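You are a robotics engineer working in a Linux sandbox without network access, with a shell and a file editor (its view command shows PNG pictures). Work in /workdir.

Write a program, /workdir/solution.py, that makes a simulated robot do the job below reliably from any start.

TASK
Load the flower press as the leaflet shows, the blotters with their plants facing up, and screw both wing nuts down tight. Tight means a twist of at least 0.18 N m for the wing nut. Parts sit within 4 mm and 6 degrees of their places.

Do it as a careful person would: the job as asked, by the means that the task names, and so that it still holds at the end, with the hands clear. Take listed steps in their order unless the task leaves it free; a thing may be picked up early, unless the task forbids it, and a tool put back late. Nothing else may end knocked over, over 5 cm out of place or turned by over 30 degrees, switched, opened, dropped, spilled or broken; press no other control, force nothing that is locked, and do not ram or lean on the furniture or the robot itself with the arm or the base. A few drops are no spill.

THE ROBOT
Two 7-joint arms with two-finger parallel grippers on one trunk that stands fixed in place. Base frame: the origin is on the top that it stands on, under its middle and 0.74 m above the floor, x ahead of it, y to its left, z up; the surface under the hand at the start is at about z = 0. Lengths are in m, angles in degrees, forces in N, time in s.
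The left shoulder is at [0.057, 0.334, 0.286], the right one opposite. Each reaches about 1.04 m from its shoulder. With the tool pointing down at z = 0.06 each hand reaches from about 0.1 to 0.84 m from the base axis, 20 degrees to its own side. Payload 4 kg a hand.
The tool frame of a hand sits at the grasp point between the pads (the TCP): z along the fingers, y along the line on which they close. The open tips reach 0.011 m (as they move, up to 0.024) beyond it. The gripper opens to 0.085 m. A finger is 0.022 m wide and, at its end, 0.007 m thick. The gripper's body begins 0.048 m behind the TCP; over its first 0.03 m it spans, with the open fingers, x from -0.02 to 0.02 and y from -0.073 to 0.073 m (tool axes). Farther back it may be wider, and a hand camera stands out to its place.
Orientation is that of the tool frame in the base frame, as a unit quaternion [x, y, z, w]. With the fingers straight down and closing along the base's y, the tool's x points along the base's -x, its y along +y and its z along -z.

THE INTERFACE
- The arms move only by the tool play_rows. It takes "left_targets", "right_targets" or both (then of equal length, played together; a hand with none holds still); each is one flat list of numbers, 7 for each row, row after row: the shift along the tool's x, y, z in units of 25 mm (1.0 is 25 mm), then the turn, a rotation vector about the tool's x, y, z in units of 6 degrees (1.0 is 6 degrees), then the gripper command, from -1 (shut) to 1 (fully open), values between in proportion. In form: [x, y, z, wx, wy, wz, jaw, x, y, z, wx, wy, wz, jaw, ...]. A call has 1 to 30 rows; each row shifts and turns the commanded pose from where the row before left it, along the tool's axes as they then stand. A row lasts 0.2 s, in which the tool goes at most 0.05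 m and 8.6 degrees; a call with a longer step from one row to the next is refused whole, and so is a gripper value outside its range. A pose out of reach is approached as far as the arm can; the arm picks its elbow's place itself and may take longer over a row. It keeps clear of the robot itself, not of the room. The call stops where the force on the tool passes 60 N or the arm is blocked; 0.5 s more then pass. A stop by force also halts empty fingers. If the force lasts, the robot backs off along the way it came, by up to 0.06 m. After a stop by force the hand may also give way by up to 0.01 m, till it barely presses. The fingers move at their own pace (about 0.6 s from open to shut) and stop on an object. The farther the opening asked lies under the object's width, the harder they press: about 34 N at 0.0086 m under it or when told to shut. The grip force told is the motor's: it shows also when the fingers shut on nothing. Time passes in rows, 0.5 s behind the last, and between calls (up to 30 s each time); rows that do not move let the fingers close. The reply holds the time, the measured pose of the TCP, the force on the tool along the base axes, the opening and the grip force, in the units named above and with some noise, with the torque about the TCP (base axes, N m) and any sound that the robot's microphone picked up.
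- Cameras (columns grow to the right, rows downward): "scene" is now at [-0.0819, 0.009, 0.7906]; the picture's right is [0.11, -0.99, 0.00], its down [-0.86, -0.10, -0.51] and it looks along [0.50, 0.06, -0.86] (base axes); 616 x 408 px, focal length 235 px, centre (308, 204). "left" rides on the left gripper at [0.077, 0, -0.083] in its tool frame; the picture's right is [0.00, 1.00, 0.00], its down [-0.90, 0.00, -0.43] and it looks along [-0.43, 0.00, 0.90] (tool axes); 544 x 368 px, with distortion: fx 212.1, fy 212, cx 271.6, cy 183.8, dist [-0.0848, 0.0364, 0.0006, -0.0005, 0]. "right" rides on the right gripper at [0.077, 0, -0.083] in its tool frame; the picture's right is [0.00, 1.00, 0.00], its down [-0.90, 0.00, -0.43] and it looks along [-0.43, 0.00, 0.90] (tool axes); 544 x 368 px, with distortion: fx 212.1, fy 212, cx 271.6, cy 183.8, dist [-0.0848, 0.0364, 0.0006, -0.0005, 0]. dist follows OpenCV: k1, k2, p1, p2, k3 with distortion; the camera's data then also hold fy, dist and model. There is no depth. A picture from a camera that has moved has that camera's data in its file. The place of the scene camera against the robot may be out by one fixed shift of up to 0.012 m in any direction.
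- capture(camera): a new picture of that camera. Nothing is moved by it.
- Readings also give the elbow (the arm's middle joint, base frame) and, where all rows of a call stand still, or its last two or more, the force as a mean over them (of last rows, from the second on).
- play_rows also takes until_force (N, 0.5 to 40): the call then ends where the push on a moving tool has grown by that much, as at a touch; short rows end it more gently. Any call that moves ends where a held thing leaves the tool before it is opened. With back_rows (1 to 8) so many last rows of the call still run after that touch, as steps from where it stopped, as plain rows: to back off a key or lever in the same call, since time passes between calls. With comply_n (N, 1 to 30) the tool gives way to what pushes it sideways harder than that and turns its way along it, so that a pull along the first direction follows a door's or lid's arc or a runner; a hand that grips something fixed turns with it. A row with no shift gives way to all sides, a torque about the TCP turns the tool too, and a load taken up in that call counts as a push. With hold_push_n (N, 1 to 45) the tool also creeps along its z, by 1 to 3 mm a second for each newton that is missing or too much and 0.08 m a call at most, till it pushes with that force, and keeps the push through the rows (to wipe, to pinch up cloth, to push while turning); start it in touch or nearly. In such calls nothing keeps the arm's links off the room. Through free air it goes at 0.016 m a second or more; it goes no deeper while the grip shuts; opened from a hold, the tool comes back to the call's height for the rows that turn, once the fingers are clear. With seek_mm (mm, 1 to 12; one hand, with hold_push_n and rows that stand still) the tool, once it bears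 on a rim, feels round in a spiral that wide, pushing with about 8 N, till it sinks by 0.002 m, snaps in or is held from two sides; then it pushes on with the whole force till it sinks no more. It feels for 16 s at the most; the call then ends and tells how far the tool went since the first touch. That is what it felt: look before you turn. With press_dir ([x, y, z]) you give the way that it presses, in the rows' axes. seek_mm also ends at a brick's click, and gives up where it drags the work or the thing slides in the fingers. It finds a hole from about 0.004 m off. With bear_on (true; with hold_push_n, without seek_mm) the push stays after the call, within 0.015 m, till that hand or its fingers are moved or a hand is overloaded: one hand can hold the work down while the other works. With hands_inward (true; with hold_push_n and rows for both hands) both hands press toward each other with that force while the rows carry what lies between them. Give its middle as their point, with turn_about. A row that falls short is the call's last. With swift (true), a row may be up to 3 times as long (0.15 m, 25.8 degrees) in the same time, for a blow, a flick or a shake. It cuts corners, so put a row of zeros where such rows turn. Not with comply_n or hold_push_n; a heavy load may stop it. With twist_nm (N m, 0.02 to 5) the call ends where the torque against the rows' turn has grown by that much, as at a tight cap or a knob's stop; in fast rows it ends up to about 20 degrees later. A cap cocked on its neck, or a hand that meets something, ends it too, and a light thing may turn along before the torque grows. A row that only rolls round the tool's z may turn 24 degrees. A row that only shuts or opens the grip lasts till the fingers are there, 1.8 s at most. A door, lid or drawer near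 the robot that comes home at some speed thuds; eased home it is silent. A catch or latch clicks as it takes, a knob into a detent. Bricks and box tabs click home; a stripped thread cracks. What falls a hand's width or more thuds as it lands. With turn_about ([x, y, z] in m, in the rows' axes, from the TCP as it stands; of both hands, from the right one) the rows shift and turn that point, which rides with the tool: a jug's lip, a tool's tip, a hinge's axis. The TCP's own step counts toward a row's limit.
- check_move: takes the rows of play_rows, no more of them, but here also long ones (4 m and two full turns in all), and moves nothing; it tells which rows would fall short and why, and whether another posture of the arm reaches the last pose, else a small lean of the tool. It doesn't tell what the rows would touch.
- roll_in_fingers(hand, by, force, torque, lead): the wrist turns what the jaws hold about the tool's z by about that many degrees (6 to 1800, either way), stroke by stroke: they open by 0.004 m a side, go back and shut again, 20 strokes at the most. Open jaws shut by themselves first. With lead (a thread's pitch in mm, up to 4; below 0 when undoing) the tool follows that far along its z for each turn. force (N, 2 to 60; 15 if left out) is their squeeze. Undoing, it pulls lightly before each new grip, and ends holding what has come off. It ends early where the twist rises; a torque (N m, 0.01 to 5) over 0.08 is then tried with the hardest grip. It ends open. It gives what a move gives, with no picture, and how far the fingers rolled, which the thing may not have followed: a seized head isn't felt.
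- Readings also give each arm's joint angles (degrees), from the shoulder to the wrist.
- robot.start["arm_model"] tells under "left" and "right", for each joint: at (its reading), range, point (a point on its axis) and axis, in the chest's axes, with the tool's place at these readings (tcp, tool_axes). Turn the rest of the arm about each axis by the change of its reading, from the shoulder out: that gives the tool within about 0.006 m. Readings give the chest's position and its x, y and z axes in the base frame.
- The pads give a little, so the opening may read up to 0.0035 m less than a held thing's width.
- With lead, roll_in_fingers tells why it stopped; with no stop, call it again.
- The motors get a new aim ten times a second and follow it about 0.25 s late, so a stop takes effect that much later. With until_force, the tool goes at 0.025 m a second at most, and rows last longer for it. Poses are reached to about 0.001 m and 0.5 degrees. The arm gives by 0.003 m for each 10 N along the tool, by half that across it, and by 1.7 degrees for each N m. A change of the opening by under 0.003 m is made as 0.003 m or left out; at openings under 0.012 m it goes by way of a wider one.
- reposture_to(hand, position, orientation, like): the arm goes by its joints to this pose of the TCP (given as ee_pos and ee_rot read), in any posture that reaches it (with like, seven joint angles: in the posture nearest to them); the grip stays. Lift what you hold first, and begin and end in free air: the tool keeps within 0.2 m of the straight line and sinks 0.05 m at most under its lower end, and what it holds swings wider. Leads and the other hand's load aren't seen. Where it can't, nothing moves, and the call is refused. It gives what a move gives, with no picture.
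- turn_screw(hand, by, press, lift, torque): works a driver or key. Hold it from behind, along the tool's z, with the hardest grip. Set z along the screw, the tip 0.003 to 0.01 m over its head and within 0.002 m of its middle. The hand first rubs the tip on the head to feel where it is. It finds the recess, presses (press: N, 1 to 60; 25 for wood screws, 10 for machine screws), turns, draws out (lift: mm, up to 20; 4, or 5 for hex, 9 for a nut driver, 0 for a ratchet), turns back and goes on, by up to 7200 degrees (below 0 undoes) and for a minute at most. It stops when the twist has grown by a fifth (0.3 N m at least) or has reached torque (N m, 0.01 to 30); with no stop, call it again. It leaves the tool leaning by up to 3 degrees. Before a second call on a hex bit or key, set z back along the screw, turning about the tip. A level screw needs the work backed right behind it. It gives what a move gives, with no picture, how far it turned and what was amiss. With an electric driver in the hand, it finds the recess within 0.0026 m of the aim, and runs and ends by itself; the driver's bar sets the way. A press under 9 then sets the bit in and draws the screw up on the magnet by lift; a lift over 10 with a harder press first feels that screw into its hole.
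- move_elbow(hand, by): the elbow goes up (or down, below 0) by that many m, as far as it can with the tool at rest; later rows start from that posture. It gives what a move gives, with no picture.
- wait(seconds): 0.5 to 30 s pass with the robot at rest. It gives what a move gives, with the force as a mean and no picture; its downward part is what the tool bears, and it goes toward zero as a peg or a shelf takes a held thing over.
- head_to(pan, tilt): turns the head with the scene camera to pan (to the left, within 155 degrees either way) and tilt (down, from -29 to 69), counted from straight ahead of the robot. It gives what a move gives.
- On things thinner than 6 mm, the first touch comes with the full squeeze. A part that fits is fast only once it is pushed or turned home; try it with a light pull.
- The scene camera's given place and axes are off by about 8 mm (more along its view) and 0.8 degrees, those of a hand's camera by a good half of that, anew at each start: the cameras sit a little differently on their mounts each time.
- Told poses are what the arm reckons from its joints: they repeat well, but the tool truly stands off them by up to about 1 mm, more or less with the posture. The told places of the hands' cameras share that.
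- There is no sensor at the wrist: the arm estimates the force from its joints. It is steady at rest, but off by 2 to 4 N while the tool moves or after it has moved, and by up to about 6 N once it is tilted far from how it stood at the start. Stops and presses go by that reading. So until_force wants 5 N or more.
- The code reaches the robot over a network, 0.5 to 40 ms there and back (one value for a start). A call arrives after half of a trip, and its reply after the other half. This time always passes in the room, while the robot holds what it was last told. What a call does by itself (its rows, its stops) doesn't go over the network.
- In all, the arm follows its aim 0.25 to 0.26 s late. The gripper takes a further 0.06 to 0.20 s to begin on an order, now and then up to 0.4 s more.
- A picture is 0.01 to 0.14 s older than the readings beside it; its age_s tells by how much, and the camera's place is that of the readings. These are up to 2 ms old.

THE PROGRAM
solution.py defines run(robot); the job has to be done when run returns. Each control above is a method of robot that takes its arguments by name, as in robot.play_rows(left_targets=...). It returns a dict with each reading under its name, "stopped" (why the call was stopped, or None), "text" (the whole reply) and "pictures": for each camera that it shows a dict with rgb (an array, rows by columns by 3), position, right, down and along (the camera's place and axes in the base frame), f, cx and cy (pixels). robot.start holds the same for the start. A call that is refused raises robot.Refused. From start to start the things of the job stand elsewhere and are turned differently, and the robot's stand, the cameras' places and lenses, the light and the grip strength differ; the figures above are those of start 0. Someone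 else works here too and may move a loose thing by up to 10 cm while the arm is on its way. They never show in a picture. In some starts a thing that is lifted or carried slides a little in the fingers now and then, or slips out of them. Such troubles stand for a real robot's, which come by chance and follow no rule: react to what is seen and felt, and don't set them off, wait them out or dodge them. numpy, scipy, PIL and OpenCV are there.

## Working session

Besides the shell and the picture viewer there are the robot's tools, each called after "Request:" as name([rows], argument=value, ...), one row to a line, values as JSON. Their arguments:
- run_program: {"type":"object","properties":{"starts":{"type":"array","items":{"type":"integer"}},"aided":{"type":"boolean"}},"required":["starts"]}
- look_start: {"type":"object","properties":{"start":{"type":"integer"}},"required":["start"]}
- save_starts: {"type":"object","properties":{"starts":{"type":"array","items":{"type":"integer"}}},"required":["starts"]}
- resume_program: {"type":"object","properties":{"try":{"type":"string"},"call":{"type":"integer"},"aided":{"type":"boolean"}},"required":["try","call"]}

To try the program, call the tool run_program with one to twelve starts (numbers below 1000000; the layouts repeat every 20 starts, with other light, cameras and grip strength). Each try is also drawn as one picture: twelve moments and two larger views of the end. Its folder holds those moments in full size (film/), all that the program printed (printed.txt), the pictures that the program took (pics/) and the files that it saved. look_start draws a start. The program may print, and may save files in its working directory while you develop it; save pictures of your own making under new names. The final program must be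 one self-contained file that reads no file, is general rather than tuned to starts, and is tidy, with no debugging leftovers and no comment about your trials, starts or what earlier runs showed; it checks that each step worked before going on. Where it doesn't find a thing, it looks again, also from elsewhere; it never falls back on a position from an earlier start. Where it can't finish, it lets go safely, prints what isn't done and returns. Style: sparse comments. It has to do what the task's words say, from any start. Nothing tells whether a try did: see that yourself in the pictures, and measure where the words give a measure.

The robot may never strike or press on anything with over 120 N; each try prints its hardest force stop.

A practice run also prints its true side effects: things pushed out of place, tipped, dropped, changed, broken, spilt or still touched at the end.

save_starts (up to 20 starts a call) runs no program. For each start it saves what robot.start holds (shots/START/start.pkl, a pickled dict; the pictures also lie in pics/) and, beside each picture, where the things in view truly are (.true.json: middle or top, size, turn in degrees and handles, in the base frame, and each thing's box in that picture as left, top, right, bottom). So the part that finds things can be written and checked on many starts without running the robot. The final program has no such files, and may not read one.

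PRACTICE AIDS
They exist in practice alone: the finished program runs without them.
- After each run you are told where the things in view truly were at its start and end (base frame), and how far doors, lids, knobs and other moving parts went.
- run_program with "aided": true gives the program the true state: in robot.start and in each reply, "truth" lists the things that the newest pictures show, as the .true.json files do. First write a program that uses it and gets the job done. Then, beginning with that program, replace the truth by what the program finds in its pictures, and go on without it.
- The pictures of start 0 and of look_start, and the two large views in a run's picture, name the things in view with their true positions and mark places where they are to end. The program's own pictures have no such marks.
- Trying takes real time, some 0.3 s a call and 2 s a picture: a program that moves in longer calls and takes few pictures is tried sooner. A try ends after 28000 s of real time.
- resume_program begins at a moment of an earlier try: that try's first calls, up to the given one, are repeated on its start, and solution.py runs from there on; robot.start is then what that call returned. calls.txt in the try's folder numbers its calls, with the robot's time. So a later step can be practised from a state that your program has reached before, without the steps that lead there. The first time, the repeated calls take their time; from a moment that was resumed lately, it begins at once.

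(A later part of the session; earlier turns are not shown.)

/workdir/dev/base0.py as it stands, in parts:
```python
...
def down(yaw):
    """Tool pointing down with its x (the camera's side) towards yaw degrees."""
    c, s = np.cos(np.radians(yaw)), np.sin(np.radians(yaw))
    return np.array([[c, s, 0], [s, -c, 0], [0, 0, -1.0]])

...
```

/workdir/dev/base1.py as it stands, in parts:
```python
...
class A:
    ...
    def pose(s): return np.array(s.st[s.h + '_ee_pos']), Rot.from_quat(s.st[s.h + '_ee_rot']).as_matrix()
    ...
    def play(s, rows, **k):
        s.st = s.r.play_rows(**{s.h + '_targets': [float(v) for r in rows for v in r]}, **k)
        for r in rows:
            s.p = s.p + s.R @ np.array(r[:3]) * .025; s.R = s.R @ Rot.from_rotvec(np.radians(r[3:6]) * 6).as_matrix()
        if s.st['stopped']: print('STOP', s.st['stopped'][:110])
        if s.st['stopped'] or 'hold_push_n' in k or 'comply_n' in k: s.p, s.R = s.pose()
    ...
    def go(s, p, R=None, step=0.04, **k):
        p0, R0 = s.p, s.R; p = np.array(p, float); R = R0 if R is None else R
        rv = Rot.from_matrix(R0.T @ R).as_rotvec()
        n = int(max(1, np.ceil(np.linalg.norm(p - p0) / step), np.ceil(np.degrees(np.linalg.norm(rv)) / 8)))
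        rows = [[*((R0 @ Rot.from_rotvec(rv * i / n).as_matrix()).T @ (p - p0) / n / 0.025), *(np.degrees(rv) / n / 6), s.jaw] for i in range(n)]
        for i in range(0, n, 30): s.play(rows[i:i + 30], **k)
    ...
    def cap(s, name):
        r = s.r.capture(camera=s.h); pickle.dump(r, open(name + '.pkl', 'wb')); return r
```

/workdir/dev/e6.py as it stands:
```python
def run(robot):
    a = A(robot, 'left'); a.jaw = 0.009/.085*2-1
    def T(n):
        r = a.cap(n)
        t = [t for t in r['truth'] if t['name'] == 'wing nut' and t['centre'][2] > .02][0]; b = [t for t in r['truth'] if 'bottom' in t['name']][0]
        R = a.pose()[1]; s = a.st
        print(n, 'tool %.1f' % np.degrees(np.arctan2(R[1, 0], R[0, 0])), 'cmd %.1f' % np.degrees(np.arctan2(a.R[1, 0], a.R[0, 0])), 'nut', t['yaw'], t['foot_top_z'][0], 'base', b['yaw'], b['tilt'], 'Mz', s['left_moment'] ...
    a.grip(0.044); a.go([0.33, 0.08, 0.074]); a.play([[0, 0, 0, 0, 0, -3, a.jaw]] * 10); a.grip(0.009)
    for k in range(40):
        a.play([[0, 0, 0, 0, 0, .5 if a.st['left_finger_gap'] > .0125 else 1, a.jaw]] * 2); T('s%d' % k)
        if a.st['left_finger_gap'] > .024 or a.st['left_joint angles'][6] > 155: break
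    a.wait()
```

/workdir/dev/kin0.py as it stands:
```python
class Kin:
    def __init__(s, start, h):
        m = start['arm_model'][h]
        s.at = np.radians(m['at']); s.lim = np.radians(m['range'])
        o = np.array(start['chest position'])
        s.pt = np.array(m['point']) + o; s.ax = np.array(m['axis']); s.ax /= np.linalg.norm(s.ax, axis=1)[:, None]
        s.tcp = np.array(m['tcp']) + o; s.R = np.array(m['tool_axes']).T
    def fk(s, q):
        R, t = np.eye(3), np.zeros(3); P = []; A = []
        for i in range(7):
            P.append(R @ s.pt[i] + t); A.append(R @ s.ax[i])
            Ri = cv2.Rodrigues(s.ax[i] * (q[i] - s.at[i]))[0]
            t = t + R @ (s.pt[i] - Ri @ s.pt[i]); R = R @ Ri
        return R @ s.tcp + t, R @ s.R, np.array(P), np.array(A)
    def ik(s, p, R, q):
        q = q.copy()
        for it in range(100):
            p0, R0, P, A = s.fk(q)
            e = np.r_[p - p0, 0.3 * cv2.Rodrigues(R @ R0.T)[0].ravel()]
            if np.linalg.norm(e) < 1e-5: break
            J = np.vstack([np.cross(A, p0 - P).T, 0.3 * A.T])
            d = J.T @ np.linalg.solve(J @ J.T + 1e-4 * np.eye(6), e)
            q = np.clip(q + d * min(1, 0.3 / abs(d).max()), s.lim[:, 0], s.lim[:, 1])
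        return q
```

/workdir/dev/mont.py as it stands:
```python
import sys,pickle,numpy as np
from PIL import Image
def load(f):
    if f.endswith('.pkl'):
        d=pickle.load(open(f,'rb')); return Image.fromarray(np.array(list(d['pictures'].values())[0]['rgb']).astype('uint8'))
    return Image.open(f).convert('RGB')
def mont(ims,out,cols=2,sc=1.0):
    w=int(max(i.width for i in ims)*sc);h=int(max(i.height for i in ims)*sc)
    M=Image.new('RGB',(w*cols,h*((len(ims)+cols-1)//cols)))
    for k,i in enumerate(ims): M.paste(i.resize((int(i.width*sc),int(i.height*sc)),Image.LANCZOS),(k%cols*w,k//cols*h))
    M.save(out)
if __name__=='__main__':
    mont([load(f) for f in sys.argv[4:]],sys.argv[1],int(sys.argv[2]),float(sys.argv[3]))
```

Request:
resume_program(try="006_start5", call=203, aided=true)

```text
start 5: the program ran to its end; ended at 335 s after 47 calls; force stops 0; side effects: fp nut0 is still touched; picture: runs/007_start5/film.png
truly, at the start (base frame, m): corrugated card middle [0.227, 0.261, 0.016], turned -83.0 degrees; daisy blotter middle [0.299, -0.253, 0.016], turned -80.0 degrees; corrugated card middle [0.388, -0.238, 0.016], turned -80.0 degrees; fern blotter middle [0.317, 0.272, 0.016], turned -83.0 degrees; corrugated card middle [0.211, -0.268, 0.016], turned -80.0 degrees; press top board middle [0.406, 0.282, 0.02], turned -83.0 degrees; wing nut middle [0.22, -0.004, 0.009], turned 49.0 degrees; wing nut middle [0.431, 0.035, 0.009], turned 131.0 degrees; flower press leaflet middle [0.589, -0.041, 0.133], turned -90.0 degrees; press bottom board middle [0.33, 0.01, 0.032], turned -90.0 degrees; round mold tube middle [0.4, -0.47, 0.038], turned -90.0 degrees; sheet rest middle [0.299, -0.253, 0.007], turned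 -80.0 degrees; sheet rest middle [0.317, 0.272, 0.007], turned -83.0 degrees; six-sided mold tube middle [0.295, -0.43, 0.038], turned -98.0 degrees; square mold tube middle [0.305, -0.515, 0.038], turned -78.0 degrees
truly, at the end (base frame, m): corrugated card middle [0.329, 0.01, 0.026], turned -90.0 degrees; daisy blotter middle [0.329, 0.01, 0.023], turned -90.0 degrees; corrugated card middle [0.328, 0.01, 0.019], turned -90.0 degrees; fern blotter middle [0.329, 0.01, 0.029], turned -90.0 degrees; corrugated card middle [0.328, 0.009, 0.033], turned -90.0 degrees; press top board middle [0.328, 0.01, 0.041], turned -90.0 degrees; wing nut middle [0.33, 0.08, 0.056], turned 42.0 degrees; wing nut middle [0.431, 0.035, 0.009], turned 131.0 degrees; press bottom board middle [0.33, 0.01, 0.032], turned -90.0 degrees; sheet rest middle [0.317, 0.272, 0.007], turned -83.0 degrees; flower press leaflet middle [0.589, -0.041, 0.133], turned -90.0 degrees; square mold tube middle [0.305, -0.515, 0.038], turned -78.0 degrees; wick bar middle [0.225, -0.725, 0.007], turned -87.0 degrees; sheet rest middle [0.299, -0.253, 0.007], turned -80.0 degrees; six-sided mold tube middle [0.295, -0.43, 0.038], turned -98.0 degrees; round mold tube middle [0.4, -0.47, 0.038], turned -90.0 degrees
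s0 tool 78.2 cmd 78.5 nut -81.0 0.047 base -90.0 0 Mz 0.3 F [1.0, -1.1, -0.8] 0.0117 10.5 
s1 tool 66.2 cmd 66.5 nut -93.0 0.047 base -90.0 0 Mz 0.26 F [2.3, -0.2, 0.2] 0.0117 10.7 
s2 tool 54.3 cmd 54.5 nut -105.0 0.047 base -90.0 0 Mz 0.32 F [0.5, -0.5, 1.9] 0.0117 11.3 
s3 tool 42.2 cmd 42.5 nut -117.0 0.047 base -90.0 0 Mz 0.31 F [1.4, -1.5, -0.5] 0.0117 10.3 
s4 tool 30.4 cmd 30.5 nut -129.0 0.047 base -90.0 0 Mz 0.3 F [0.2, 0.9, 4.1] 0.0117 10.6 
s5 tool 18.5 cmd 18.5 nut -141.0 0.047 base -90.0 0 Mz 0.26 F [-0.9, -2.9, 1.5] 0.0117 10.5 
s6 tool 6.5 cmd 6.5 nut -153.0 0.047 base -90.0 0 Mz 0.35 F [1.7, 0.3, 1.4] 0.0117 11.2 
s7 tool -5.5 cmd -5.5 nut -165.0 0.047 base -90.0 0 Mz 0.32 F [-0.5, -0.6, 0.7] 0.0117 11.0 
s8 tool -17.6 cmd -17.5 nut -177.0 0.047 base -90.0 0 Mz 0.19 F [2.9, -0.4, 1.3] 0.0117 10.8 
s9 tool -29.7 cmd -29.5 nut 171.0 0.047 base -90.0 0 Mz 0.29 F [1.1, -0.3, 1.2] 0.0117 10.8 
s10 tool -41.9 cmd -41.5 nut 159.0 0.047 base -90.0 0 Mz 0.37 F [0.9, -0.3, 0.3] 0.0117 10.7 
s11 tool -53.4 cmd -53.5 nut 148.0 0.047 base -90.0 0 Mz 0.29 F [1.6, 0.6, 1.0] 0.0117 11.0 
s12 tool -65.6 cmd -65.5 nut 135.0 0.047 base -90.0 0 Mz 0.28 F [0.8, -0.2, 0.2] 0.0117 10.8 
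s13 tool -77.7 cmd -77.5 nut 123.0 0.047 base -90.0 0 Mz 0.23 F [1.4, -2.0, -0.4] 0.0117 11.2 
s14 tool -89.8 cmd -89.5 nut 111.0 0.047 base -90.0 0 Mz 0.3 F [1.0, 1.7, 0.3] 0.0117 11.3 
s15 tool -101.8 cmd -101.5 nut 99.0 0.047 base -90.0 0 Mz 0.4 F [1.1, -0.9, 0.7] 0.0117 10.8 
s16 tool -113.4 cmd -113.5 nut 88.0 0.047 base -90.0 0 Mz 0.44 F [-0.3, -0.4, 1.0] 0.0117 10.9 
s17 tool -125.4 cmd -125.5 nut 76.0 0.047 base -90.0 0 Mz 0.35 F [-0.1, -4.0, 2.9] 0.0117 11.0 
s18 tool -137.5 cmd -137.5 nut 64.0 0.047 base -90.0 0 Mz 0.42 F [0.9, -1.0, 1.5] 0.012 11.3 
s19 tool -149.3 cmd -149.5 nut 53.0 0.047 base -90.0 0 Mz 0.68 F [3.0, 0.9, 2.2] 0.012 11.8 
s20 tool -161.1 cmd -161.5 nut 42.0 0.047 base -90.0 0 Mz 0.56 F [3.8, -2.6, 0.0] 0.0123 11.4
```

```bash
cd /workdir; tail -2 runs/007_start5/calls.txt; sed -i 's/for k in range(40):/for k in range(45):/; s/\.5 if a.st\[.left_finger_gap.\] > .0125 else 1/.3333/' dev/e6.py; cat dev/base0.py dev/kin0.py dev/base1.py dev/e6.py > solution.py
```

```text
249 334.2 s capture
250 335.2 s wait
```

Request:
resume_program(try="007_start5", call=250, aided=true)

```text
start 5: the program ran to its end; ended at 387 s after 91 calls; force stops 0; side effects: fp nut0 is still touched; picture: runs/008_start5/film.png
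truly, at the start (base frame, m): corrugated card middle [0.227, 0.261, 0.016], turned -83.0 degrees; daisy blotter middle [0.299, -0.253, 0.016], turned -80.0 degrees; corrugated card middle [0.388, -0.238, 0.016], turned -80.0 degrees; fern blotter middle [0.317, 0.272, 0.016], turned -83.0 degrees; corrugated card middle [0.211, -0.268, 0.016], turned -80.0 degrees; press top board middle [0.406, 0.282, 0.02], turned -83.0 degrees; wing nut middle [0.22, -0.004, 0.009], turned 49.0 degrees; wing nut middle [0.431, 0.035, 0.009], turned 131.0 degrees; flower press leaflet middle [0.589, -0.041, 0.133], turned -90.0 degrees; press bottom board middle [0.33, 0.01, 0.032], turned -90.0 degrees; round mold tube middle [0.4, -0.47, 0.038], turned -90.0 degrees; sheet rest middle [0.299, -0.253, 0.007], turned -80.0 degrees; sheet rest middle [0.317, 0.272, 0.007], turned -83.0 degrees; six-sided mold tube middle [0.295, -0.43, 0.038], turned -98.0 degrees; square mold tube middle [0.305, -0.515, 0.038], turned -78.0 degrees
truly, at the end (base frame, m): corrugated card middle [0.33, 0.01, 0.026], turned -90.0 degrees; daisy blotter middle [0.329, 0.01, 0.023], turned -90.0 degrees; corrugated card middle [0.329, 0.01, 0.02], turned -90.0 degrees; fern blotter middle [0.329, 0.01, 0.03], turned -90.0 degrees; corrugated card middle [0.328, 0.009, 0.033], turned -90.0 degrees; press top board middle [0.328, 0.01, 0.041], turned -90.0 degrees; wing nut middle [0.33, 0.08, 0.056], turned -107.0 degrees; wing nut middle [0.431, 0.035, 0.009], turned 131.0 degrees; press bottom board middle [0.33, 0.01, 0.033], turned -90.0 degrees; sheet rest middle [0.317, 0.272, 0.007], turned -83.0 degrees; flower press leaflet middle [0.589, -0.041, 0.133], turned -90.0 degrees; square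 mold tube middle [0.305, -0.515, 0.038], turned -78.0 degrees; wick bar middle [0.225, -0.725, 0.007], turned -87.0 degrees; sheet rest middle [0.299, -0.253, 0.007], turned -80.0 degrees; six-sided mold tube middle [0.295, -0.43, 0.038], turned -98.0 degrees; round mold tube middle [0.4, -0.47, 0.038], turned -90.0 degrees
 -1.4, 1.3] 0.0165 26.7 
s17 tool -51.8 cmd -53.2 nut -20.0 0.047 base -90.0 0 Mz 1.44 F [3.0, -1.3, 0.4] 0.0168 28.3 
s18 tool -55.9 cmd -57.2 nut -23.0 0.047 base -90.0 0 Mz 1.25 F [0.5, -4.2, 0.0] 0.0168 28.5 
s19 tool -59.6 cmd -61.2 nut -26.0 0.047 base -90.0 0 Mz 1.44 F [0.0, -2.2, 1.2] 0.0171 39.5 
s20 tool -63.4 cmd -65.2 nut -30.0 0.047 base -90.0 0 Mz 1.62 F [0.3, -3.4, -0.4] 0.0171 39.6 
s21 tool -67.4 cmd -69.2 nut -34.0 0.047 base -90.0 0 Mz 1.53 F [0.8, -3.7, -0.6] 0.0171 40.1 
s22 tool -71.4 cmd -73.2 nut -38.0 0.047 base -90.0 0 Mz 1.57 F [-0.2, -3.7, 1.7] 0.0171 40.4 
s23 tool -75.2 cmd -77.2 nut -42.0 0.047 base -90.0 0 Mz 1.63 F [0.9, -1.8, 1.5] 0.0171 39.3 
s24 tool -79.2 cmd -81.2 nut -46.0 0.047 base -90.0 0 Mz 1.65 F [3.6, -1.5, 0.1] 0.0171 40.3 
s25 tool -83.4 cmd -85.2 nut -50.0 0.047 base -90.0 0 Mz 1.73 F [1.8, -1.7, 1.5] 0.0171 39.7 
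s26 tool -86.8 cmd -89.2 nut -53.0 0.047 base -90.0 0 Mz 1.75 F [-0.7, -4.4, 0.8] 0.0171 39.7 
s27 tool -90.9 cmd -93.2 nut -57.0 0.047 base -90.0 0 Mz 1.88 F [3.1, -3.7, 0.2] 0.0177 39.9 
s28 tool -94.8 cmd -97.2 nut -61.0 0.047 base -90.0 0 Mz 1.84 F [0.8, -2.5, 0.1] 0.0177 40.0 
s29 tool -98.8 cmd -101.2 nut -64.0 0.047 base -90.0 0 Mz 1.96 F [1.6, -2.2, 0.4] 0.018 39.7 
s30 tool -102.6 cmd -105.2 nut -67.0 0.047 base -90.0 0 Mz 1.94 F [2.7, -0.5, 2.0] 0.0183 39.8 
s31 tool -106.5 cmd -109.2 nut -70.0 0.047 base -90.0 0 Mz 2.16 F [1.3, -0.2, 0.5] 0.0189 40.2 
s32 tool -110.6 cmd -113.2 nut -73.0 0.047 base -90.0 0 Mz 2.24 F [2.7, 0.5, 1.3] 0.0195 39.8 
s33 tool -114.5 cmd -117.2 nut -77.0 0.047 base -90.0 0 Mz 2.09 F [3.5, -0.5, 0.3] 0.0195 39.6 
s34 tool -118.4 cmd -121.2 nut -80.0 0.047 base -90.0 0 Mz 2.17 F [1.7, -1.2, 2.7] 0.0204 40.0 
s35 tool -122.2 cmd -125.2 nut -83.0 0.047 base -90.0 0 Mz 2.24 F [0.6, -3.1, 0.8] 0.0204 39.3 
s36 tool -126.0 cmd -129.2 nut -86.0 0.047 base -90.0 0 Mz 2.26 F [2.3, 0.7, 0.9] 0.0207 40.0 
s37 tool -130.2 cmd -133.2 nut -90.0 0.047 base -90.0 0 Mz 2.35 F [4.0, -0.3, 1.8] 0.0213 39.8 
s38 tool -133.9 cmd -137.2 nut -93.0 0.047 base -90.0 0 Mz 2.46 F [0.9, 0.2, 1.1] 0.0216 40.2 
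s39 tool -137.9 cmd -141.2 nut -97.0 0.047 base -90.0 1 Mz 2.44 F [4.3, -3.3, 1.0] 0.0219 40.2 
s40 tool -141.7 cmd -145.2 nut -100.0 0.047 base -90.0 1 Mz 2.36 F [4.6, 0.6, -0.4] 0.0225 40.0 
s41 tool -145.6 cmd -149.2 nut -103.0 0.047 base -90.0 1 Mz 2.57 F [3.0, -2.6, -0.2] 0.0228 39.5 
s42 tool -149.4 cmd -153.2 nut -107.0 0.047 base -90.0 1 Mz 2.56 F [4.0, -1.9, 1.7] 0.0228 39.5
```

```bash
cd /workdir/runs/008_start5; head -18 printed.txt | cut -c1-150; python3 ../../dev/mont.py ../../dev/a.png 3 1.0 s0.pkl s10.pkl s40.pkl ../004_start5/above1.pkl ../004_start5/above5.pkl ../004_start5/stack.pkl
```

```text
s0 tool 14.9 cmd 14.8 nut 38.0 0.047 base -90.0 0 Mz 0.62 F [1.8, -0.4, 2.0] 0.012 15.7 
s1 tool 11.0 cmd 10.8 nut 34.0 0.047 base -90.0 0 Mz 0.74 F [2.3, -0.8, 1.4] 0.0123 16.4 
s2 tool 7.0 cmd 6.8 nut 30.0 0.047 base -90.0 0 Mz 0.71 F [2.6, -1.8, 0.4] 0.0123 17.1 
s3 tool 3.2 cmd 2.8 nut 27.0 0.047 base -90.0 0 Mz 0.64 F [1.5, -0.9, 1.9] 0.0129 16.3 
s4 tool -0.6 cmd -1.2 nut 24.0 0.047 base -90.0 0 Mz 0.77 F [-0.1, -1.7, -1.7] 0.0132 17.0 
s5 tool -4.9 cmd -5.2 nut 21.0 0.047 base -90.0 0 Mz 0.78 F [2.5, -1.3, 0.1] 0.0135 19.0 
s6 tool -8.7 cmd -9.2 nut 17.0 0.047 base -90.0 0 Mz 0.82 F [-0.6, -1.9, 1.2] 0.0135 19.4 
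s7 tool -12.6 cmd -13.2 nut 14.0 0.047 base -90.0 0 Mz 0.92 F [1.6, -0.5, 1.3] 0.0141 20.7 
s8 tool -16.7 cmd -17.2 nut 11.0 0.047 base -90.0 0 Mz 1.05 F [3.3, -0.4, 1.9] 0.0144 21.3 
s9 tool -20.3 cmd -21.2 nut 7.0 0.047 base -90.0 0 Mz 1.04 F [2.8, -2.8, 1.1] 0.0144 22.1 
s10 tool -24.2 cmd -25.2 nut 4.0 0.047 base -90.0 0 Mz 1.09 F [2.8, -2.7, 2.1] 0.0147 23.2 
s11 tool -28.2 cmd -29.2 nut 0.0 0.047 base -90.0 0 Mz 1.06 F [1.4, -1.2, 1.7] 0.0147 24.2 
s12 tool -32.4 cmd -33.2 nut -3.0 0.047 base -90.0 0 Mz 1.02 F [4.3, -1.4, -0.9] 0.0153 24.7 
s13 tool -36.0 cmd -37.2 nut -6.0 0.047 base -90.0 0 Mz 1.3 F [2.1, -1.4, -0.8] 0.0156 25.9 
s14 tool -39.8 cmd -41.2 nut -10.0 0.047 base -90.0 0 Mz 1.36 F [1.3, -1.7, 1.3] 0.0156 26.7 
s15 tool -44.4 cmd -45.2 nut -13.0 0.047 base -90.0 0 Mz 1.28 F [3.3, -0.9, -0.7] 0.0165 25.6 
s16 tool -47.6 cmd -49.2 nut -16.0 0.047 base -90.0 0 Mz 1.44 F [1.6, -1.4, 1.3] 0.0165 26.7 
s17 tool -51.8 cmd -53.2 nut -20.0 0.047 base -90.0 0 Mz 1.44 F [3.0, -1.3, 0.4] 0.0168 28.3 
```

View /workdir/dev/a.png

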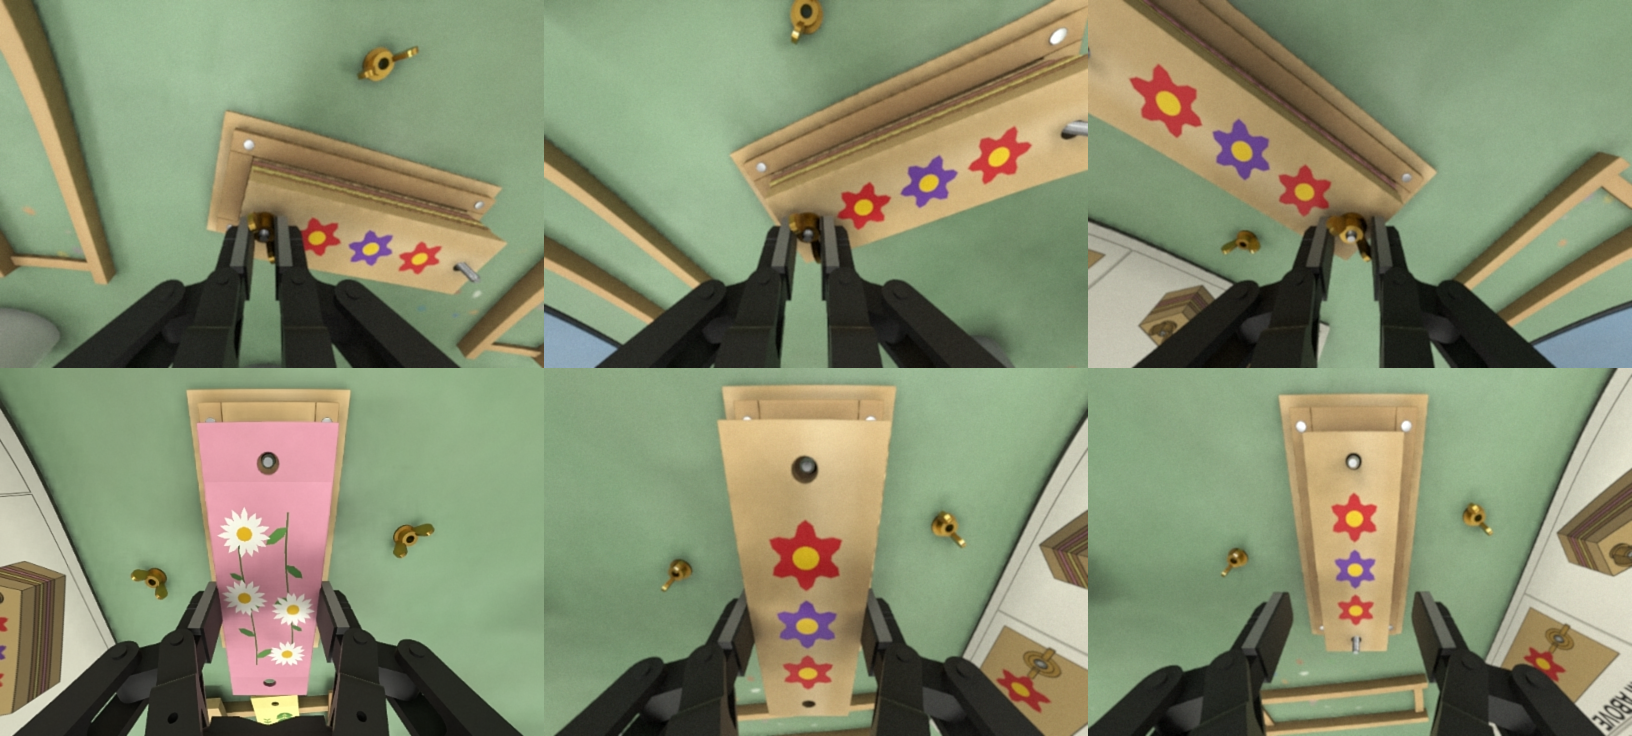

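```bash
cd /workdir; cat > dev/e7.py <<'E'
def run(robot):
    a = A(robot, 'left'); a.p = np.array([0.33, 0.08, 0.091]); a.R = down(90)
    def T(tag): 
        r = robot.capture(camera='left'); s = a.st
        print(tag, ((a.pose()[0] - a.p) * 1000).round(1), s['left_wrist_force'], s['left_finger_gap'], [(t['centre'], t['tilt']) for t in r['truth'] if (t['name'] == 'wing nut' and t['centre'][2] > .02) or 'bottom' in t['name']])
    for dx, dy in ((4, 0), (3, 0), (2, 0), (0, 3), (0, 2), (1.3, 0), (0, 0)):
        x, y = 0.33 + dx / 1000, 0.079 + dy / 1000
        a.go([x, y, 0.089]); T('%s %s up' % (dx, dy))
        a.go([x, y, 0.083], step=.001); T('   83')
        if dx == dy == 0: a.go([x, y, 0.079], step=.001); T('   79')
        a.go([x, y, 0.089], step=.001); T('   up')
    a.go([0.33, 0.08, 0.15])
E
cat dev/base0.py dev/kin0.py dev/base1.py dev/e7.py > solution.py
```

```text
(no output)
```

Request:
resume_program(try="004_start5", call=109, aided=true)

```text
start 5: the program ran to its end; ended at 207 s after 45 calls; force stops 0; side effects: fp nut0 is still touched; picture: runs/009_start5/film.png
truly, at the start (base frame, m): corrugated card middle [0.227, 0.261, 0.016], turned -83.0 degrees; daisy blotter middle [0.299, -0.253, 0.016], turned -80.0 degrees; corrugated card middle [0.388, -0.238, 0.016], turned -80.0 degrees; fern blotter middle [0.317, 0.272, 0.016], turned -83.0 degrees; corrugated card middle [0.211, -0.268, 0.016], turned -80.0 degrees; press top board middle [0.406, 0.282, 0.02], turned -83.0 degrees; wing nut middle [0.22, -0.004, 0.009], turned 49.0 degrees; wing nut middle [0.431, 0.035, 0.009], turned 131.0 degrees; flower press leaflet middle [0.589, -0.041, 0.133], turned -90.0 degrees; press bottom board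 middle [0.33, 0.01, 0.032], turned -90.0 degrees; round mold tube middle [0.4, -0.47, 0.038], turned -90.0 degrees; sheet rest middle [0.299, -0.253, 0.007], turned -80.0 degrees; sheet rest middle [0.317, 0.272, 0.007], turned -83.0 degrees; six-sided mold tube middle [0.295, -0.43, 0.038], turned -98.0 degrees; square mold tube middle [0.305, -0.515, 0.038], turned -78.0 degrees
truly, at the end (base frame, m): corrugated card middle [0.332, 0.012, 0.026], turned -90.0 degrees; daisy blotter middle [0.331, 0.012, 0.022], turned -90.0 degrees; corrugated card middle [0.33, 0.012, 0.019], turned -90.0 degrees; fern blotter middle [0.331, 0.012, 0.029], turned -90.0 degrees; corrugated card middle [0.331, 0.011, 0.033], turned -90.0 degrees; press top board middle [0.33, 0.012, 0.041], turned -90.0 degrees; wing nut middle [0.329, 0.081, 0.133], turned 90.0 degrees; wing nut middle [0.431, 0.035, 0.009], turned 131.0 degrees; press bottom board middle [0.33, 0.01, 0.032], turned -90.0 degrees; sheet rest middle [0.317, 0.272, 0.007], turned -83.0 degrees; flower press leaflet middle [0.589, -0.041, 0.133], turned -90.0 degrees; square mold tube middle [0.305, -0.515, 0.038], turned -78.0 degrees; wick bar middle [0.225, -0.725, 0.007], turned -87.0 degrees; six-sided mold tube middle [0.295, -0.43, 0.038], turned -98.0 degrees; round mold tube middle [0.4, -0.47, 0.038], turned -90.0 degrees; sheet rest middle [0.299, -0.253, 0.007], turned -80.0 degrees
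4 0 up [ 0.1 -0.6 -0.3] [2.0, -1.4, 1.4] 0.0123 [([0.334, 0.08, 0.07], 1), ([0.33, 0.01, 0.032], 0)]
   83 [ 0.5 -0.4  3.7] [0.0, 0.0, 8.6] 0.0123 [([0.334, 0.079, 0.068], 1), ([0.33, 0.01, 0.032], 0)]
   up [-0.1  0.1 -0.2] [0.4, -2.7, 3.5] 0.0123 [([0.334, 0.08, 0.07], 1), ([0.33, 0.01, 0.032], 0)]
3 0 up [-0.2 -0.3 -0.1] [0.5, -2.3, 3.0] 0.0123 [([0.333, 0.08, 0.07], 1), ([0.33, 0.01, 0.032], 0)]
   83 [ 0.  -0.6  3.4] [-0.6, -0.7, 9.3] 0.0123 [([0.333, 0.079, 0.068], 1), ([0.33, 0.01, 0.032], 0)]
   up [-0.1  0.3  1. ] [2.0, -2.7, 1.5] 0.0123 [([0.333, 0.08, 0.071], 1), ([0.33, 0.01, 0.032], 0)]
2 0 up [-0.1 -0.3  0.8] [1.2, -3.0, 0.8] 0.0123 [([0.332, 0.08, 0.071], 1), ([0.33, 0.01, 0.032], 0)]
   83 [ 0.4 -0.4  3.6] [0.9, -0.9, 8.2] 0.0123 [([0.332, 0.079, 0.068], 1), ([0.33, 0.01, 0.032], 0)]
   up [-0.4  0.3  0.4] [0.6, -1.8, 0.1] 0.0123 [([0.331, 0.08, 0.071], 1), ([0.33, 0.01, 0.032], 0)]
0 3 up [ 0.2 -0.7  0.7] [-0.2, -1.4, -0.6] 0.0123 [([0.33, 0.082, 0.071], 1), ([0.33, 0.01, 0.032], 0)]
   83 [ 0.2 -0.4  3.6] [1.3, -0.7, 6.2] 0.0123 [([0.33, 0.083, 0.068], 1), ([0.33, 0.01, 0.032], 0)]
   up [0.  0.1 1.1] [0.8, -1.5, 0.3] 0.0123 [([0.33, 0.083, 0.071], 1), ([0.33, 0.01, 0.032], 0)]
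0 2 up [-0.1  0.1  1.1] [1.1, -1.1, -0.2] 0.0123 [([0.33, 0.082, 0.071], 1), ([0.33, 0.01, 0.032], 0)]
   83 [-0.4 -0.4  3.5] [1.1, 0.7, 6.0] 0.0123 [([0.329, 0.082, 0.068], 1), ([0.33, 0.01, 0.032], 0)]
   up [-0.7  0.   1.9] [0.4, -1.2, 1.3] 0.0123 [([0.329, 0.082, 0.072], 1), ([0.33, 0.01, 0.032], 0)]
1.3 0 up [-0.4  0.1  1.7] [1.5, -0.8, 1.2] 0.0123 [([0.331, 0.08, 0.072], 1), ([0.33, 0.01, 0.032], 0)]
   83 [-0.4 -0.1  1.8] [0.2, -1.2, 1.9] 0.0123 [([0.331, 0.08, 0.066], 1), ([0.33, 0.01, 0.032], 0)]
   up [-0.4  0.   1.8] [0.9, -1.4, -0.3] 0.0123 [([0.331, 0.08, 0.072], 1), ([0.33, 0.01, 0.032], 0)]
0 0 up [-0.2  0.   1.6] [1.4, -1.1, 0.8] 0.0123 [([0.33, 0.08, 0.072], 1), ([0.33, 0.01, 0.032], 0)]
   83 [-0.3 -0.4  2.2] [0.7, -0.9, 2.4] 0.0123 [([0.33, 0.08, 0.067], 1), ([0.33, 0.01, 0.032], 0)]
   79 [-0.3  0.2  1.6] [0.5, -2.0, 1.4] 0.0123 [([0.33, 0.08, 0.062], 0), ([0.33, 0.01, 0.032], 0)]
   up [0.2 0.1 1.7] [0.8, -1.4, 1.4] 0.0123 [([0.33, 0.08, 0.072], 1), ([0.33, 0.01, 0.032], 0)]
```

```bash
cd /workdir; cat > dev/e8.py <<'E'
import time
def run(robot):
    L, R = A(robot, 'left'), A(robot, 'right')
    lean = lambda a: Rot.from_euler('y', a, degrees=True).as_matrix()
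    def J(a, tag):
        print(tag, ((a.pose()[0] - a.p) * 1000).round(1), a.st[a.h + '_joint angles'], a.st[a.h + '_elbow'], a.st['t'], [l[:230] for l in a.st['text'].split('\n') if 'reach' in l or 'stopp' in l] or '')
    def up(a):
        a.st = robot.move_elbow(hand=a.h, by=0.4); J(a, ' elbow')
    def chk(a, p, Rt):
        t = time.time(); r = robot.check_move(**{a.h + '_targets': [*(a.R.T @ (np.array(p) - a.p) / .025), *(np.degrees(Rot.from_matrix(a.R.T @ Rt).as_rotvec()) / 6), 1]}); print('chk', p, round(time.time() - t, 2), {k: v for k, v in r.items() if k not in('truth',)})
    J(L, 'L'); J(R, 'R'); up(L); up(R); print(R.st.keys())
    R.go([0.4, -0.2, 0.33], down(90)); R.go([0.42, -0.33, 0.33], down(0)); R.go([0.15, -0.7, 0.33], down(-80)); J(R, 'Rpark')
    L.go([0.42, 0.33, 0.3], down(90)); L.go([0.3, 0.16, 0.2], down(40)); up(L)
    for r in (0.228, 0.2202):
        p = [0.06 + r * np.cos(np.radians(-65)), 0.33 + r * np.sin(np.radians(-65)), 0.074]
        L.go([p[0], p[1], .15], down(25)); chk(L, p, down(25)); L.go(p, step=.01); J(L, 'near')
        for k in range(2):
            for i in range(3): L.play([[0, 0, 0, 0, 0, 2, L.jaw]] * 5); J(L, ' cw')
            L.play([[0, 0, 0, 0, 0, -3, L.jaw]] * 10); J(L, ' back')
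    L.go([0.16, 0.1, 0.15]); up(L); L.go([0.2, -0.1, 0.15], down(-90)); J(L, 'over'); L.cap('pole0')
    chk(L, [0.062, -0.155, 0.15], down(-91)); chk(L, [0.062, -0.155, 0.03], down(-91)); chk(L, [0.0, -0.1, 0.03], down(-91)); chk(L, [0.104, -0.085, 0.03], down(-147)); chk(L, [0.9, -0.085, 0.03], down(-90))
    L.go([0.062, -0.155, 0.15], down(-91)); J(L, 'card'); L.cap('pole1'); L.go([0.062, -0.155, 0.06], down(-91)); J(L, 'card')
    L.go([0.25, 0, 0.2], down(-90)); L.go([0.25, 0, 0.2], down(0) @ lean(-30)); J(L, 'look'); L.cap('pole2')
    L.go([0.4, 0.33, 0.33], down(0)); L.go([0.15, 0.7, 0.33], down(80)); J(L, 'park')
    for i, (pan, tilt) in enumerate(((0, 62), (40, 58))):
        r = robot.head_to(pan=pan, tilt=tilt); print(list(r['pictures']), r['t']); pickle.dump(robot.capture(camera='scene'), open('sc%d.pkl' % i, 'wb'))
E
cat dev/base0.py dev/kin0.py dev/base1.py dev/e8.py > solution.py
```

```text
(no output)
```

Request:
run_program(starts=[11], aided=true)

```text
start 11: the program ran to its end; ended at 79 s after 51 calls; force stops 0; side effects: none; picture: runs/010_start11/film.png
truly, at the start (base frame, m): corrugated card middle [0.178, 0.273, 0.016], turned -88.0 degrees; daisy blotter middle [0.152, -0.156, 0.016], turned -91.0 degrees; corrugated card middle [0.242, -0.158, 0.016], turned -91.0 degrees; fern blotter middle [0.268, 0.275, 0.016], turned -88.0 degrees; corrugated card middle [0.062, -0.155, 0.016], turned -91.0 degrees; press top board middle [0.358, 0.278, 0.02], turned -88.0 degrees; wing nut middle [0.051, 0.163, 0.009], turned 108.0 degrees; wing nut middle [0.166, 0.068, 0.009], turned 2.0 degrees; flower press leaflet middle [0.538, 0.049, 0.133], turned -86.0 degrees; press bottom board middle [0.28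, 0.06, 0.032], turned -90.0 degrees; sheet rest middle [0.268, 0.275, 0.007], turned -88.0 degrees; sheet rest middle [0.152, -0.156, 0.007], turned -91.0 degrees; grooved mullion middle [0.58, 0.701, 0.081], turned 90.0 degrees; round mold tube middle [0.35, -0.42, 0.038], turned -90.0 degrees; six-sided mold tube middle [0.245, -0.38, 0.038], turned -98.0 degrees
truly, at the end (base frame, m): corrugated card middle [0.178, 0.273, 0.016], turned -88.0 degrees; daisy blotter middle [0.152, -0.156, 0.016], turned -91.0 degrees; corrugated card middle [0.242, -0.158, 0.016], turned -91.0 degrees; fern blotter middle [0.268, 0.275, 0.016], turned -88.0 degrees; corrugated card middle [0.062, -0.155, 0.016], turned -91.0 degrees; press top board middle [0.358, 0.278, 0.02], turned -88.0 degrees; wing nut middle [0.051, 0.163, 0.009], turned 108.0 degrees; wing nut middle [0.166, 0.068, 0.009], turned 2.0 degrees; ark mast middle [0.05, 0.675, 0.068], turned -90.0 degrees; cabin roof middle [0.165, 0.73, 0.027], turned -90.0 degrees; wick bar middle [0.175, -0.675, 0.007], turned -87.0 degrees; mast stand middle [0.05, 0.675, 0.011], turned -90.0 degrees; ark leaflet middle [0.344, 0.85, 0.133], turned -90.0 degrees; purple peg doll middle [-0.08, 0.705, 0.027], turned -180.0 degrees; square mold tube middle [0.255, -0.465, 0.038], turned -78.0 degrees; blue peg doll middle [-0.08, 0.785, 0.027], turned -180.0 degrees
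, 'every row is in reach': '', 'pictures': {}}
near [ 0.2 -0.6 -0.8] [55.3, 19.2, -11.2, 145.0, 12.3, 16.5, -102.7] [0.1431, 0.22, 0.684] 41.4 
 cw [ 0.4 -0.8 -0.3] [41.9, 21.4, -28.4, 144.3, 31.1, 19.5, -63.1] [0.1759, 0.2341, 0.6791] 43.0 
 cw [ 0.  -0.6 -0.7] [30.1, 25.8, -45.1, 144.2, 48.0, 24.8, -22.3] [0.2178, 0.247, 0.6672] 44.5 
 cw [ 0.4 -0.3 -0.3] [19.3, 33.7, -62.3, 143.8, 59.9, 34.6, 23.4] [0.2789, 0.2629, 0.6391] 46.0 
 back [ 0.9 -0.6 -0.3] [56.0, 19.0, -10.4, 144.8, 11.3, 16.9, -102.0] [0.141, 0.2201, 0.684] 48.9 
 cw [ 0.6 -0.6 -0.2] [41.9, 21.3, -28.5, 144.5, 32.0, 19.3, -64.2] [0.176, 0.2341, 0.6789] 50.4 
 cw [ 0.2 -0.3 -0.8] [30.4, 25.3, -44.2, 144.4, 47.6, 23.9, -21.6] [0.2151, 0.247, 0.668] 52.0 
 cw [ 0.1 -0.4 -0.8] [19.6, 33.4, -61.8, 144.0, 60.1, 34.0, 23.3] [0.2769, 0.262, 0.64] 53.5 
 back [ 0.6 -0.7 -0.5] [55.8, 19.0, -10.9, 145.0, 12.4, 16.6, -103.5] [0.141, 0.22, 0.6841] 56.4 
 elbow [-0.  -0.5 -0.8] [50.7, 8.2, -17.2, 133.2, 3.8, 39.0, -95.9] [0.101, 0.289, 0.7028] 58.3 ['left hand out of reach, approached as far as the arm can: row 1']
over [ 0.  -0.4 -0.5] [46.3, 35.5, -39.5, 97.7, 26.2, 56.6, -5.3] [0.2319, 0.1599, 0.6309] 61.9 
chk [0.062, -0.155, 0.15] 0.09 {'stopped': None, 'text': 'every row is in reach', 'every row is in reach': '', 'pictures': {}}
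chk [0.062, -0.155, 0.03] 0.07 {'stopped': None, 'text': 'every row is in reach', 'every row is in reach': '', 'pictures': {}}
chk [0.0, -0.1, 0.03] 0.08 {'stopped': None, 'text': 'every row is in reach', 'every row is in reach': '', 'pictures': {}}
chk [0.104, -0.085, 0.03] 0.07 {'stopped': None, 'text': 'every row is in reach', 'every row is in reach': '', 'pictures': {}}
chk [0.9, -0.085, 0.03] 0.34 {'stopped': None, 'text': 'left hand would fall short: row 1 (row 1: joint 4 at its end (1 is at the shoulder); short by 0.247 m and 0.0 degrees; no clear posture reaches the last pose from here)', 'left hand would fall short': 'row 1 (row 1: joint 4 at its end (1 is at the shoulder); short by 0.247 m and 0.0 degrees; no clear posture reaches the last pose from here)', 'pictures': {}}
card [-0.2 -0.6 -1.2] [66.1, 39.1, -38.8, 91.0, 27.2, 59.8, -21.8] [0.172, 0.093, 0.6149] 63.6 
card [ 0.3 -0.4 -0.6] [69.1, 46.4, -33.4, 96.1, 32.5, 47.7, -26.0] [0.174, 0.05, 0.5791] 64.8 
look [ 0.7 -0.8 -0.7] [26.7, 34.5, -26.5, 92.3, -8.8, 75.8, -48.3] [0.273, 0.229, 0.6342] 69.8 
park [ 1.6 -1.6 -0.5] [-50.6, 10.1, 31.3, 92.3, -5.5, 79.1, 2.8] [0.104, 0.3942, 0.6989] 76.4 
[] 77.5
[] 79.1
```

```bash
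cd /workdir; cd $(ls -d runs/* | tail -1); head -30 printed.txt | cut -c1-600;  python3 ../../dev/mont.py ../../dev/a.png 3 0.9 pole0.pkl pole1.pkl pole2.pkl sc0.pkl sc1.pkl
```

```text
L [0. 0. 0.] [37.6, 26.9, 68.9, 91.0, -25.4, 79.7, -146.2] [0.2211, 0.218, 0.658] 0.0 
R [0. 0. 0.] [10.2, 25.5, -29.9, 89.3, 13.2, 68.8, 137.5] [0.236, -0.304, 0.667] 0.0 
 elbow [ 0.   0.  -0.1] [18.3, 18.5, 35.6, 90.4, -11.0, 74.7, -161.1] [0.1919, 0.2927, 0.684] 1.9 ['left hand out of reach, approached as far as the arm can: row 1']
 elbow [-0.1  0.1 -0.1] [19.7, 23.4, -15.4, 89.7, 6.5, 67.8, 143.6] [0.218, -0.2789, 0.6733] 3.2 ['right hand out of reach, approached as far as the arm can: row 1']
dict_keys(['stopped', 'text', 't', 'left_ee_pos', 'left_ee_rot', 'left_wrist_force', 'left_moment', 'left_finger_gap', 'left_gripper_force', 'left_joint angles', 'left_elbow', 'right_ee_pos', 'right_ee_rot', 'right_wrist_force', 'right_moment', 'right_finger_gap', 'right_gripper_force', 'right_joint angles', 'right_elbow', 'right hand out of reach, approached as far as the arm can', 'chest position', 'chest axes', 'head pan, tilt', 'truth', 'pictures'])
Rpark [0.5 0.4 0.1] [-30.8, 13.4, 58.0, 92.7, -11.6, 80.2, 10.3] [0.1438, -0.3898, 0.694] 12.8 
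 elbow [0.8 0.2 0.4] [34.6, 6.3, -0.2, 121.8, 0.0, 51.7, -74.9] [0.101, 0.308, 0.704] 19.3 ['left hand out of reach, approached as far as the arm can: row 1']
chk [np.float64(0.15635696367687946), np.float64(0.12336182455564382), 0.074] 0.07 {'stopped': None, 'text': 'every row is in reach', 'every row is in reach': '', 'pictures': {}}
near [-0.1 -0.3 -0.6] [57.1, 19.6, -9.4, 143.6, 10.2, 17.7, -100.6] [0.141, 0.215, 0.6831] 23.5 
 cw [ 0.8 -1.  -0.1] [44.4, 21.4, -25.2, 143.2, 27.4, 19.5, -59.1] [0.1719, 0.2287, 0.679] 25.1 
 cw [ 0.1 -0.6 -0.7] [32.0, 25.4, -42.3, 143.0, 44.9, 24.3, -18.6] [0.2129, 0.2431, 0.668] 26.6 
 cw [ 0.6 -0.8 -0.5] [20.9, 32.8, -59.5, 142.6, 57.9, 33.5, 26.2] [0.272, 0.2579, 0.643] 28.1 
 back [ 0.1 -0.3 -0.4] [66.0, 18.9, 2.0, 144.2, -3.0, 17.0, -86.5] [0.1201, 0.208, 0.684] 30.8 
 cw [ 0.6 -0.3 -0.5] [53.4, 19.9, -13.9, 143.4, 15.4, 18.1, -45.9] [0.1488, 0.2188, 0.6819] 32.4 
 cw [ 0.5 -0.8 -0.8] [40.0, 22.5, -31.4, 143.2, 35.0, 20.7, -7.3] [0.1851, 0.233, 0.6761] 33.9 
 cw [ 0.3 -0.8 -0.7] [28.1, 27.3, -48.0, 142.9, 50.0, 26.7, 35.6] [0.2299, 0.2481, 0.6623] 35.5 
 back [ 0.6 -0.7 -0.9] [66.5, 19.0, 2.7, 144.0, -3.7, 17.2, -85.8] [0.1199, 0.206, 0.683] 38.2 
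chk [np.float64(0.15306054123530202), np.float64(0.13043102529452968), 0.074] 0.07 {'stopped': None, 'text': 'every row is in reach', 'every row is in reach': '', 'pictures': {}}
near [ 0.2 -0.6 -0.8] [55.3, 19.2, -11.2, 145.0, 12.3, 16.5, -102.7] [0.1431, 0.22, 0.684] 41.4 
 cw [ 0.4 -0.8 -0.3] [41.9, 21.4, -28.4, 144.3, 31.1, 19.5, -63.1] [0.1759, 0.2341, 0.6791] 43.0 
 cw [ 0.  -0.6 -0.7] [30.1, 25.8, -45.1, 144.2, 48.0, 24.8, -22.3] [0.2178, 0.247, 0.6672] 44.5 
 cw [ 0.4 -0.3 -0.3] [19.3, 33.7, -62.3, 143.8, 59.9, 34.6, 23.4] [0.2789, 0.2629, 0.6391] 46.0 
 back [ 0.9 -0.6 -0.3] [56.0, 19.0, -10.4, 144.8, 11.3, 16.9, -102.0] [0.141, 0.2201, 0.684] 48.9 
 cw [ 0.6 -0.6 -0.2] [41.9, 21.3, -28.5, 144.5, 32.0, 19.3, -64.2] [0.176, 0.2341, 0.6789] 50.4 
 cw [ 0.2 -0.3 -0.8] [30.4, 25.3, -44.2, 144.4, 47.6, 23.9, -21.6] [0.2151, 0.247, 0.668] 52.0 
 cw [ 0.1 -0.4 -0.8] [19.6, 33.4, -61.8, 144.0, 60.1, 34.0, 23.3] [0.2769, 0.262, 0.64] 53.5 
 back [ 0.6 -0.7 -0.5] [55.8, 19.0, -10.9, 145.0, 12.4, 16.6, -103.5] [0.141, 0.22, 0.6841] 56.4 
 elbow [-0.  -0.5 -0.8] [50.7, 8.2, -17.2, 133.2, 3.8, 39.0, -95.9] [0.101, 0.289, 0.7028] 58.3 ['left hand out of reach, approached as far as the arm can: row 1']
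over [ 0.  -0.4 -0.5] [46.3, 35.5, -39.5, 97.7, 26.2, 56.6, -5.3] [0.2319, 0.1599, 0.6309] 61.9 
chk [0.062, -0.155, 0.15] 0.09 {'stopped': None, 'text': 'every row is in reach', 'every row is in reach': '', 'pictures': {}}
```

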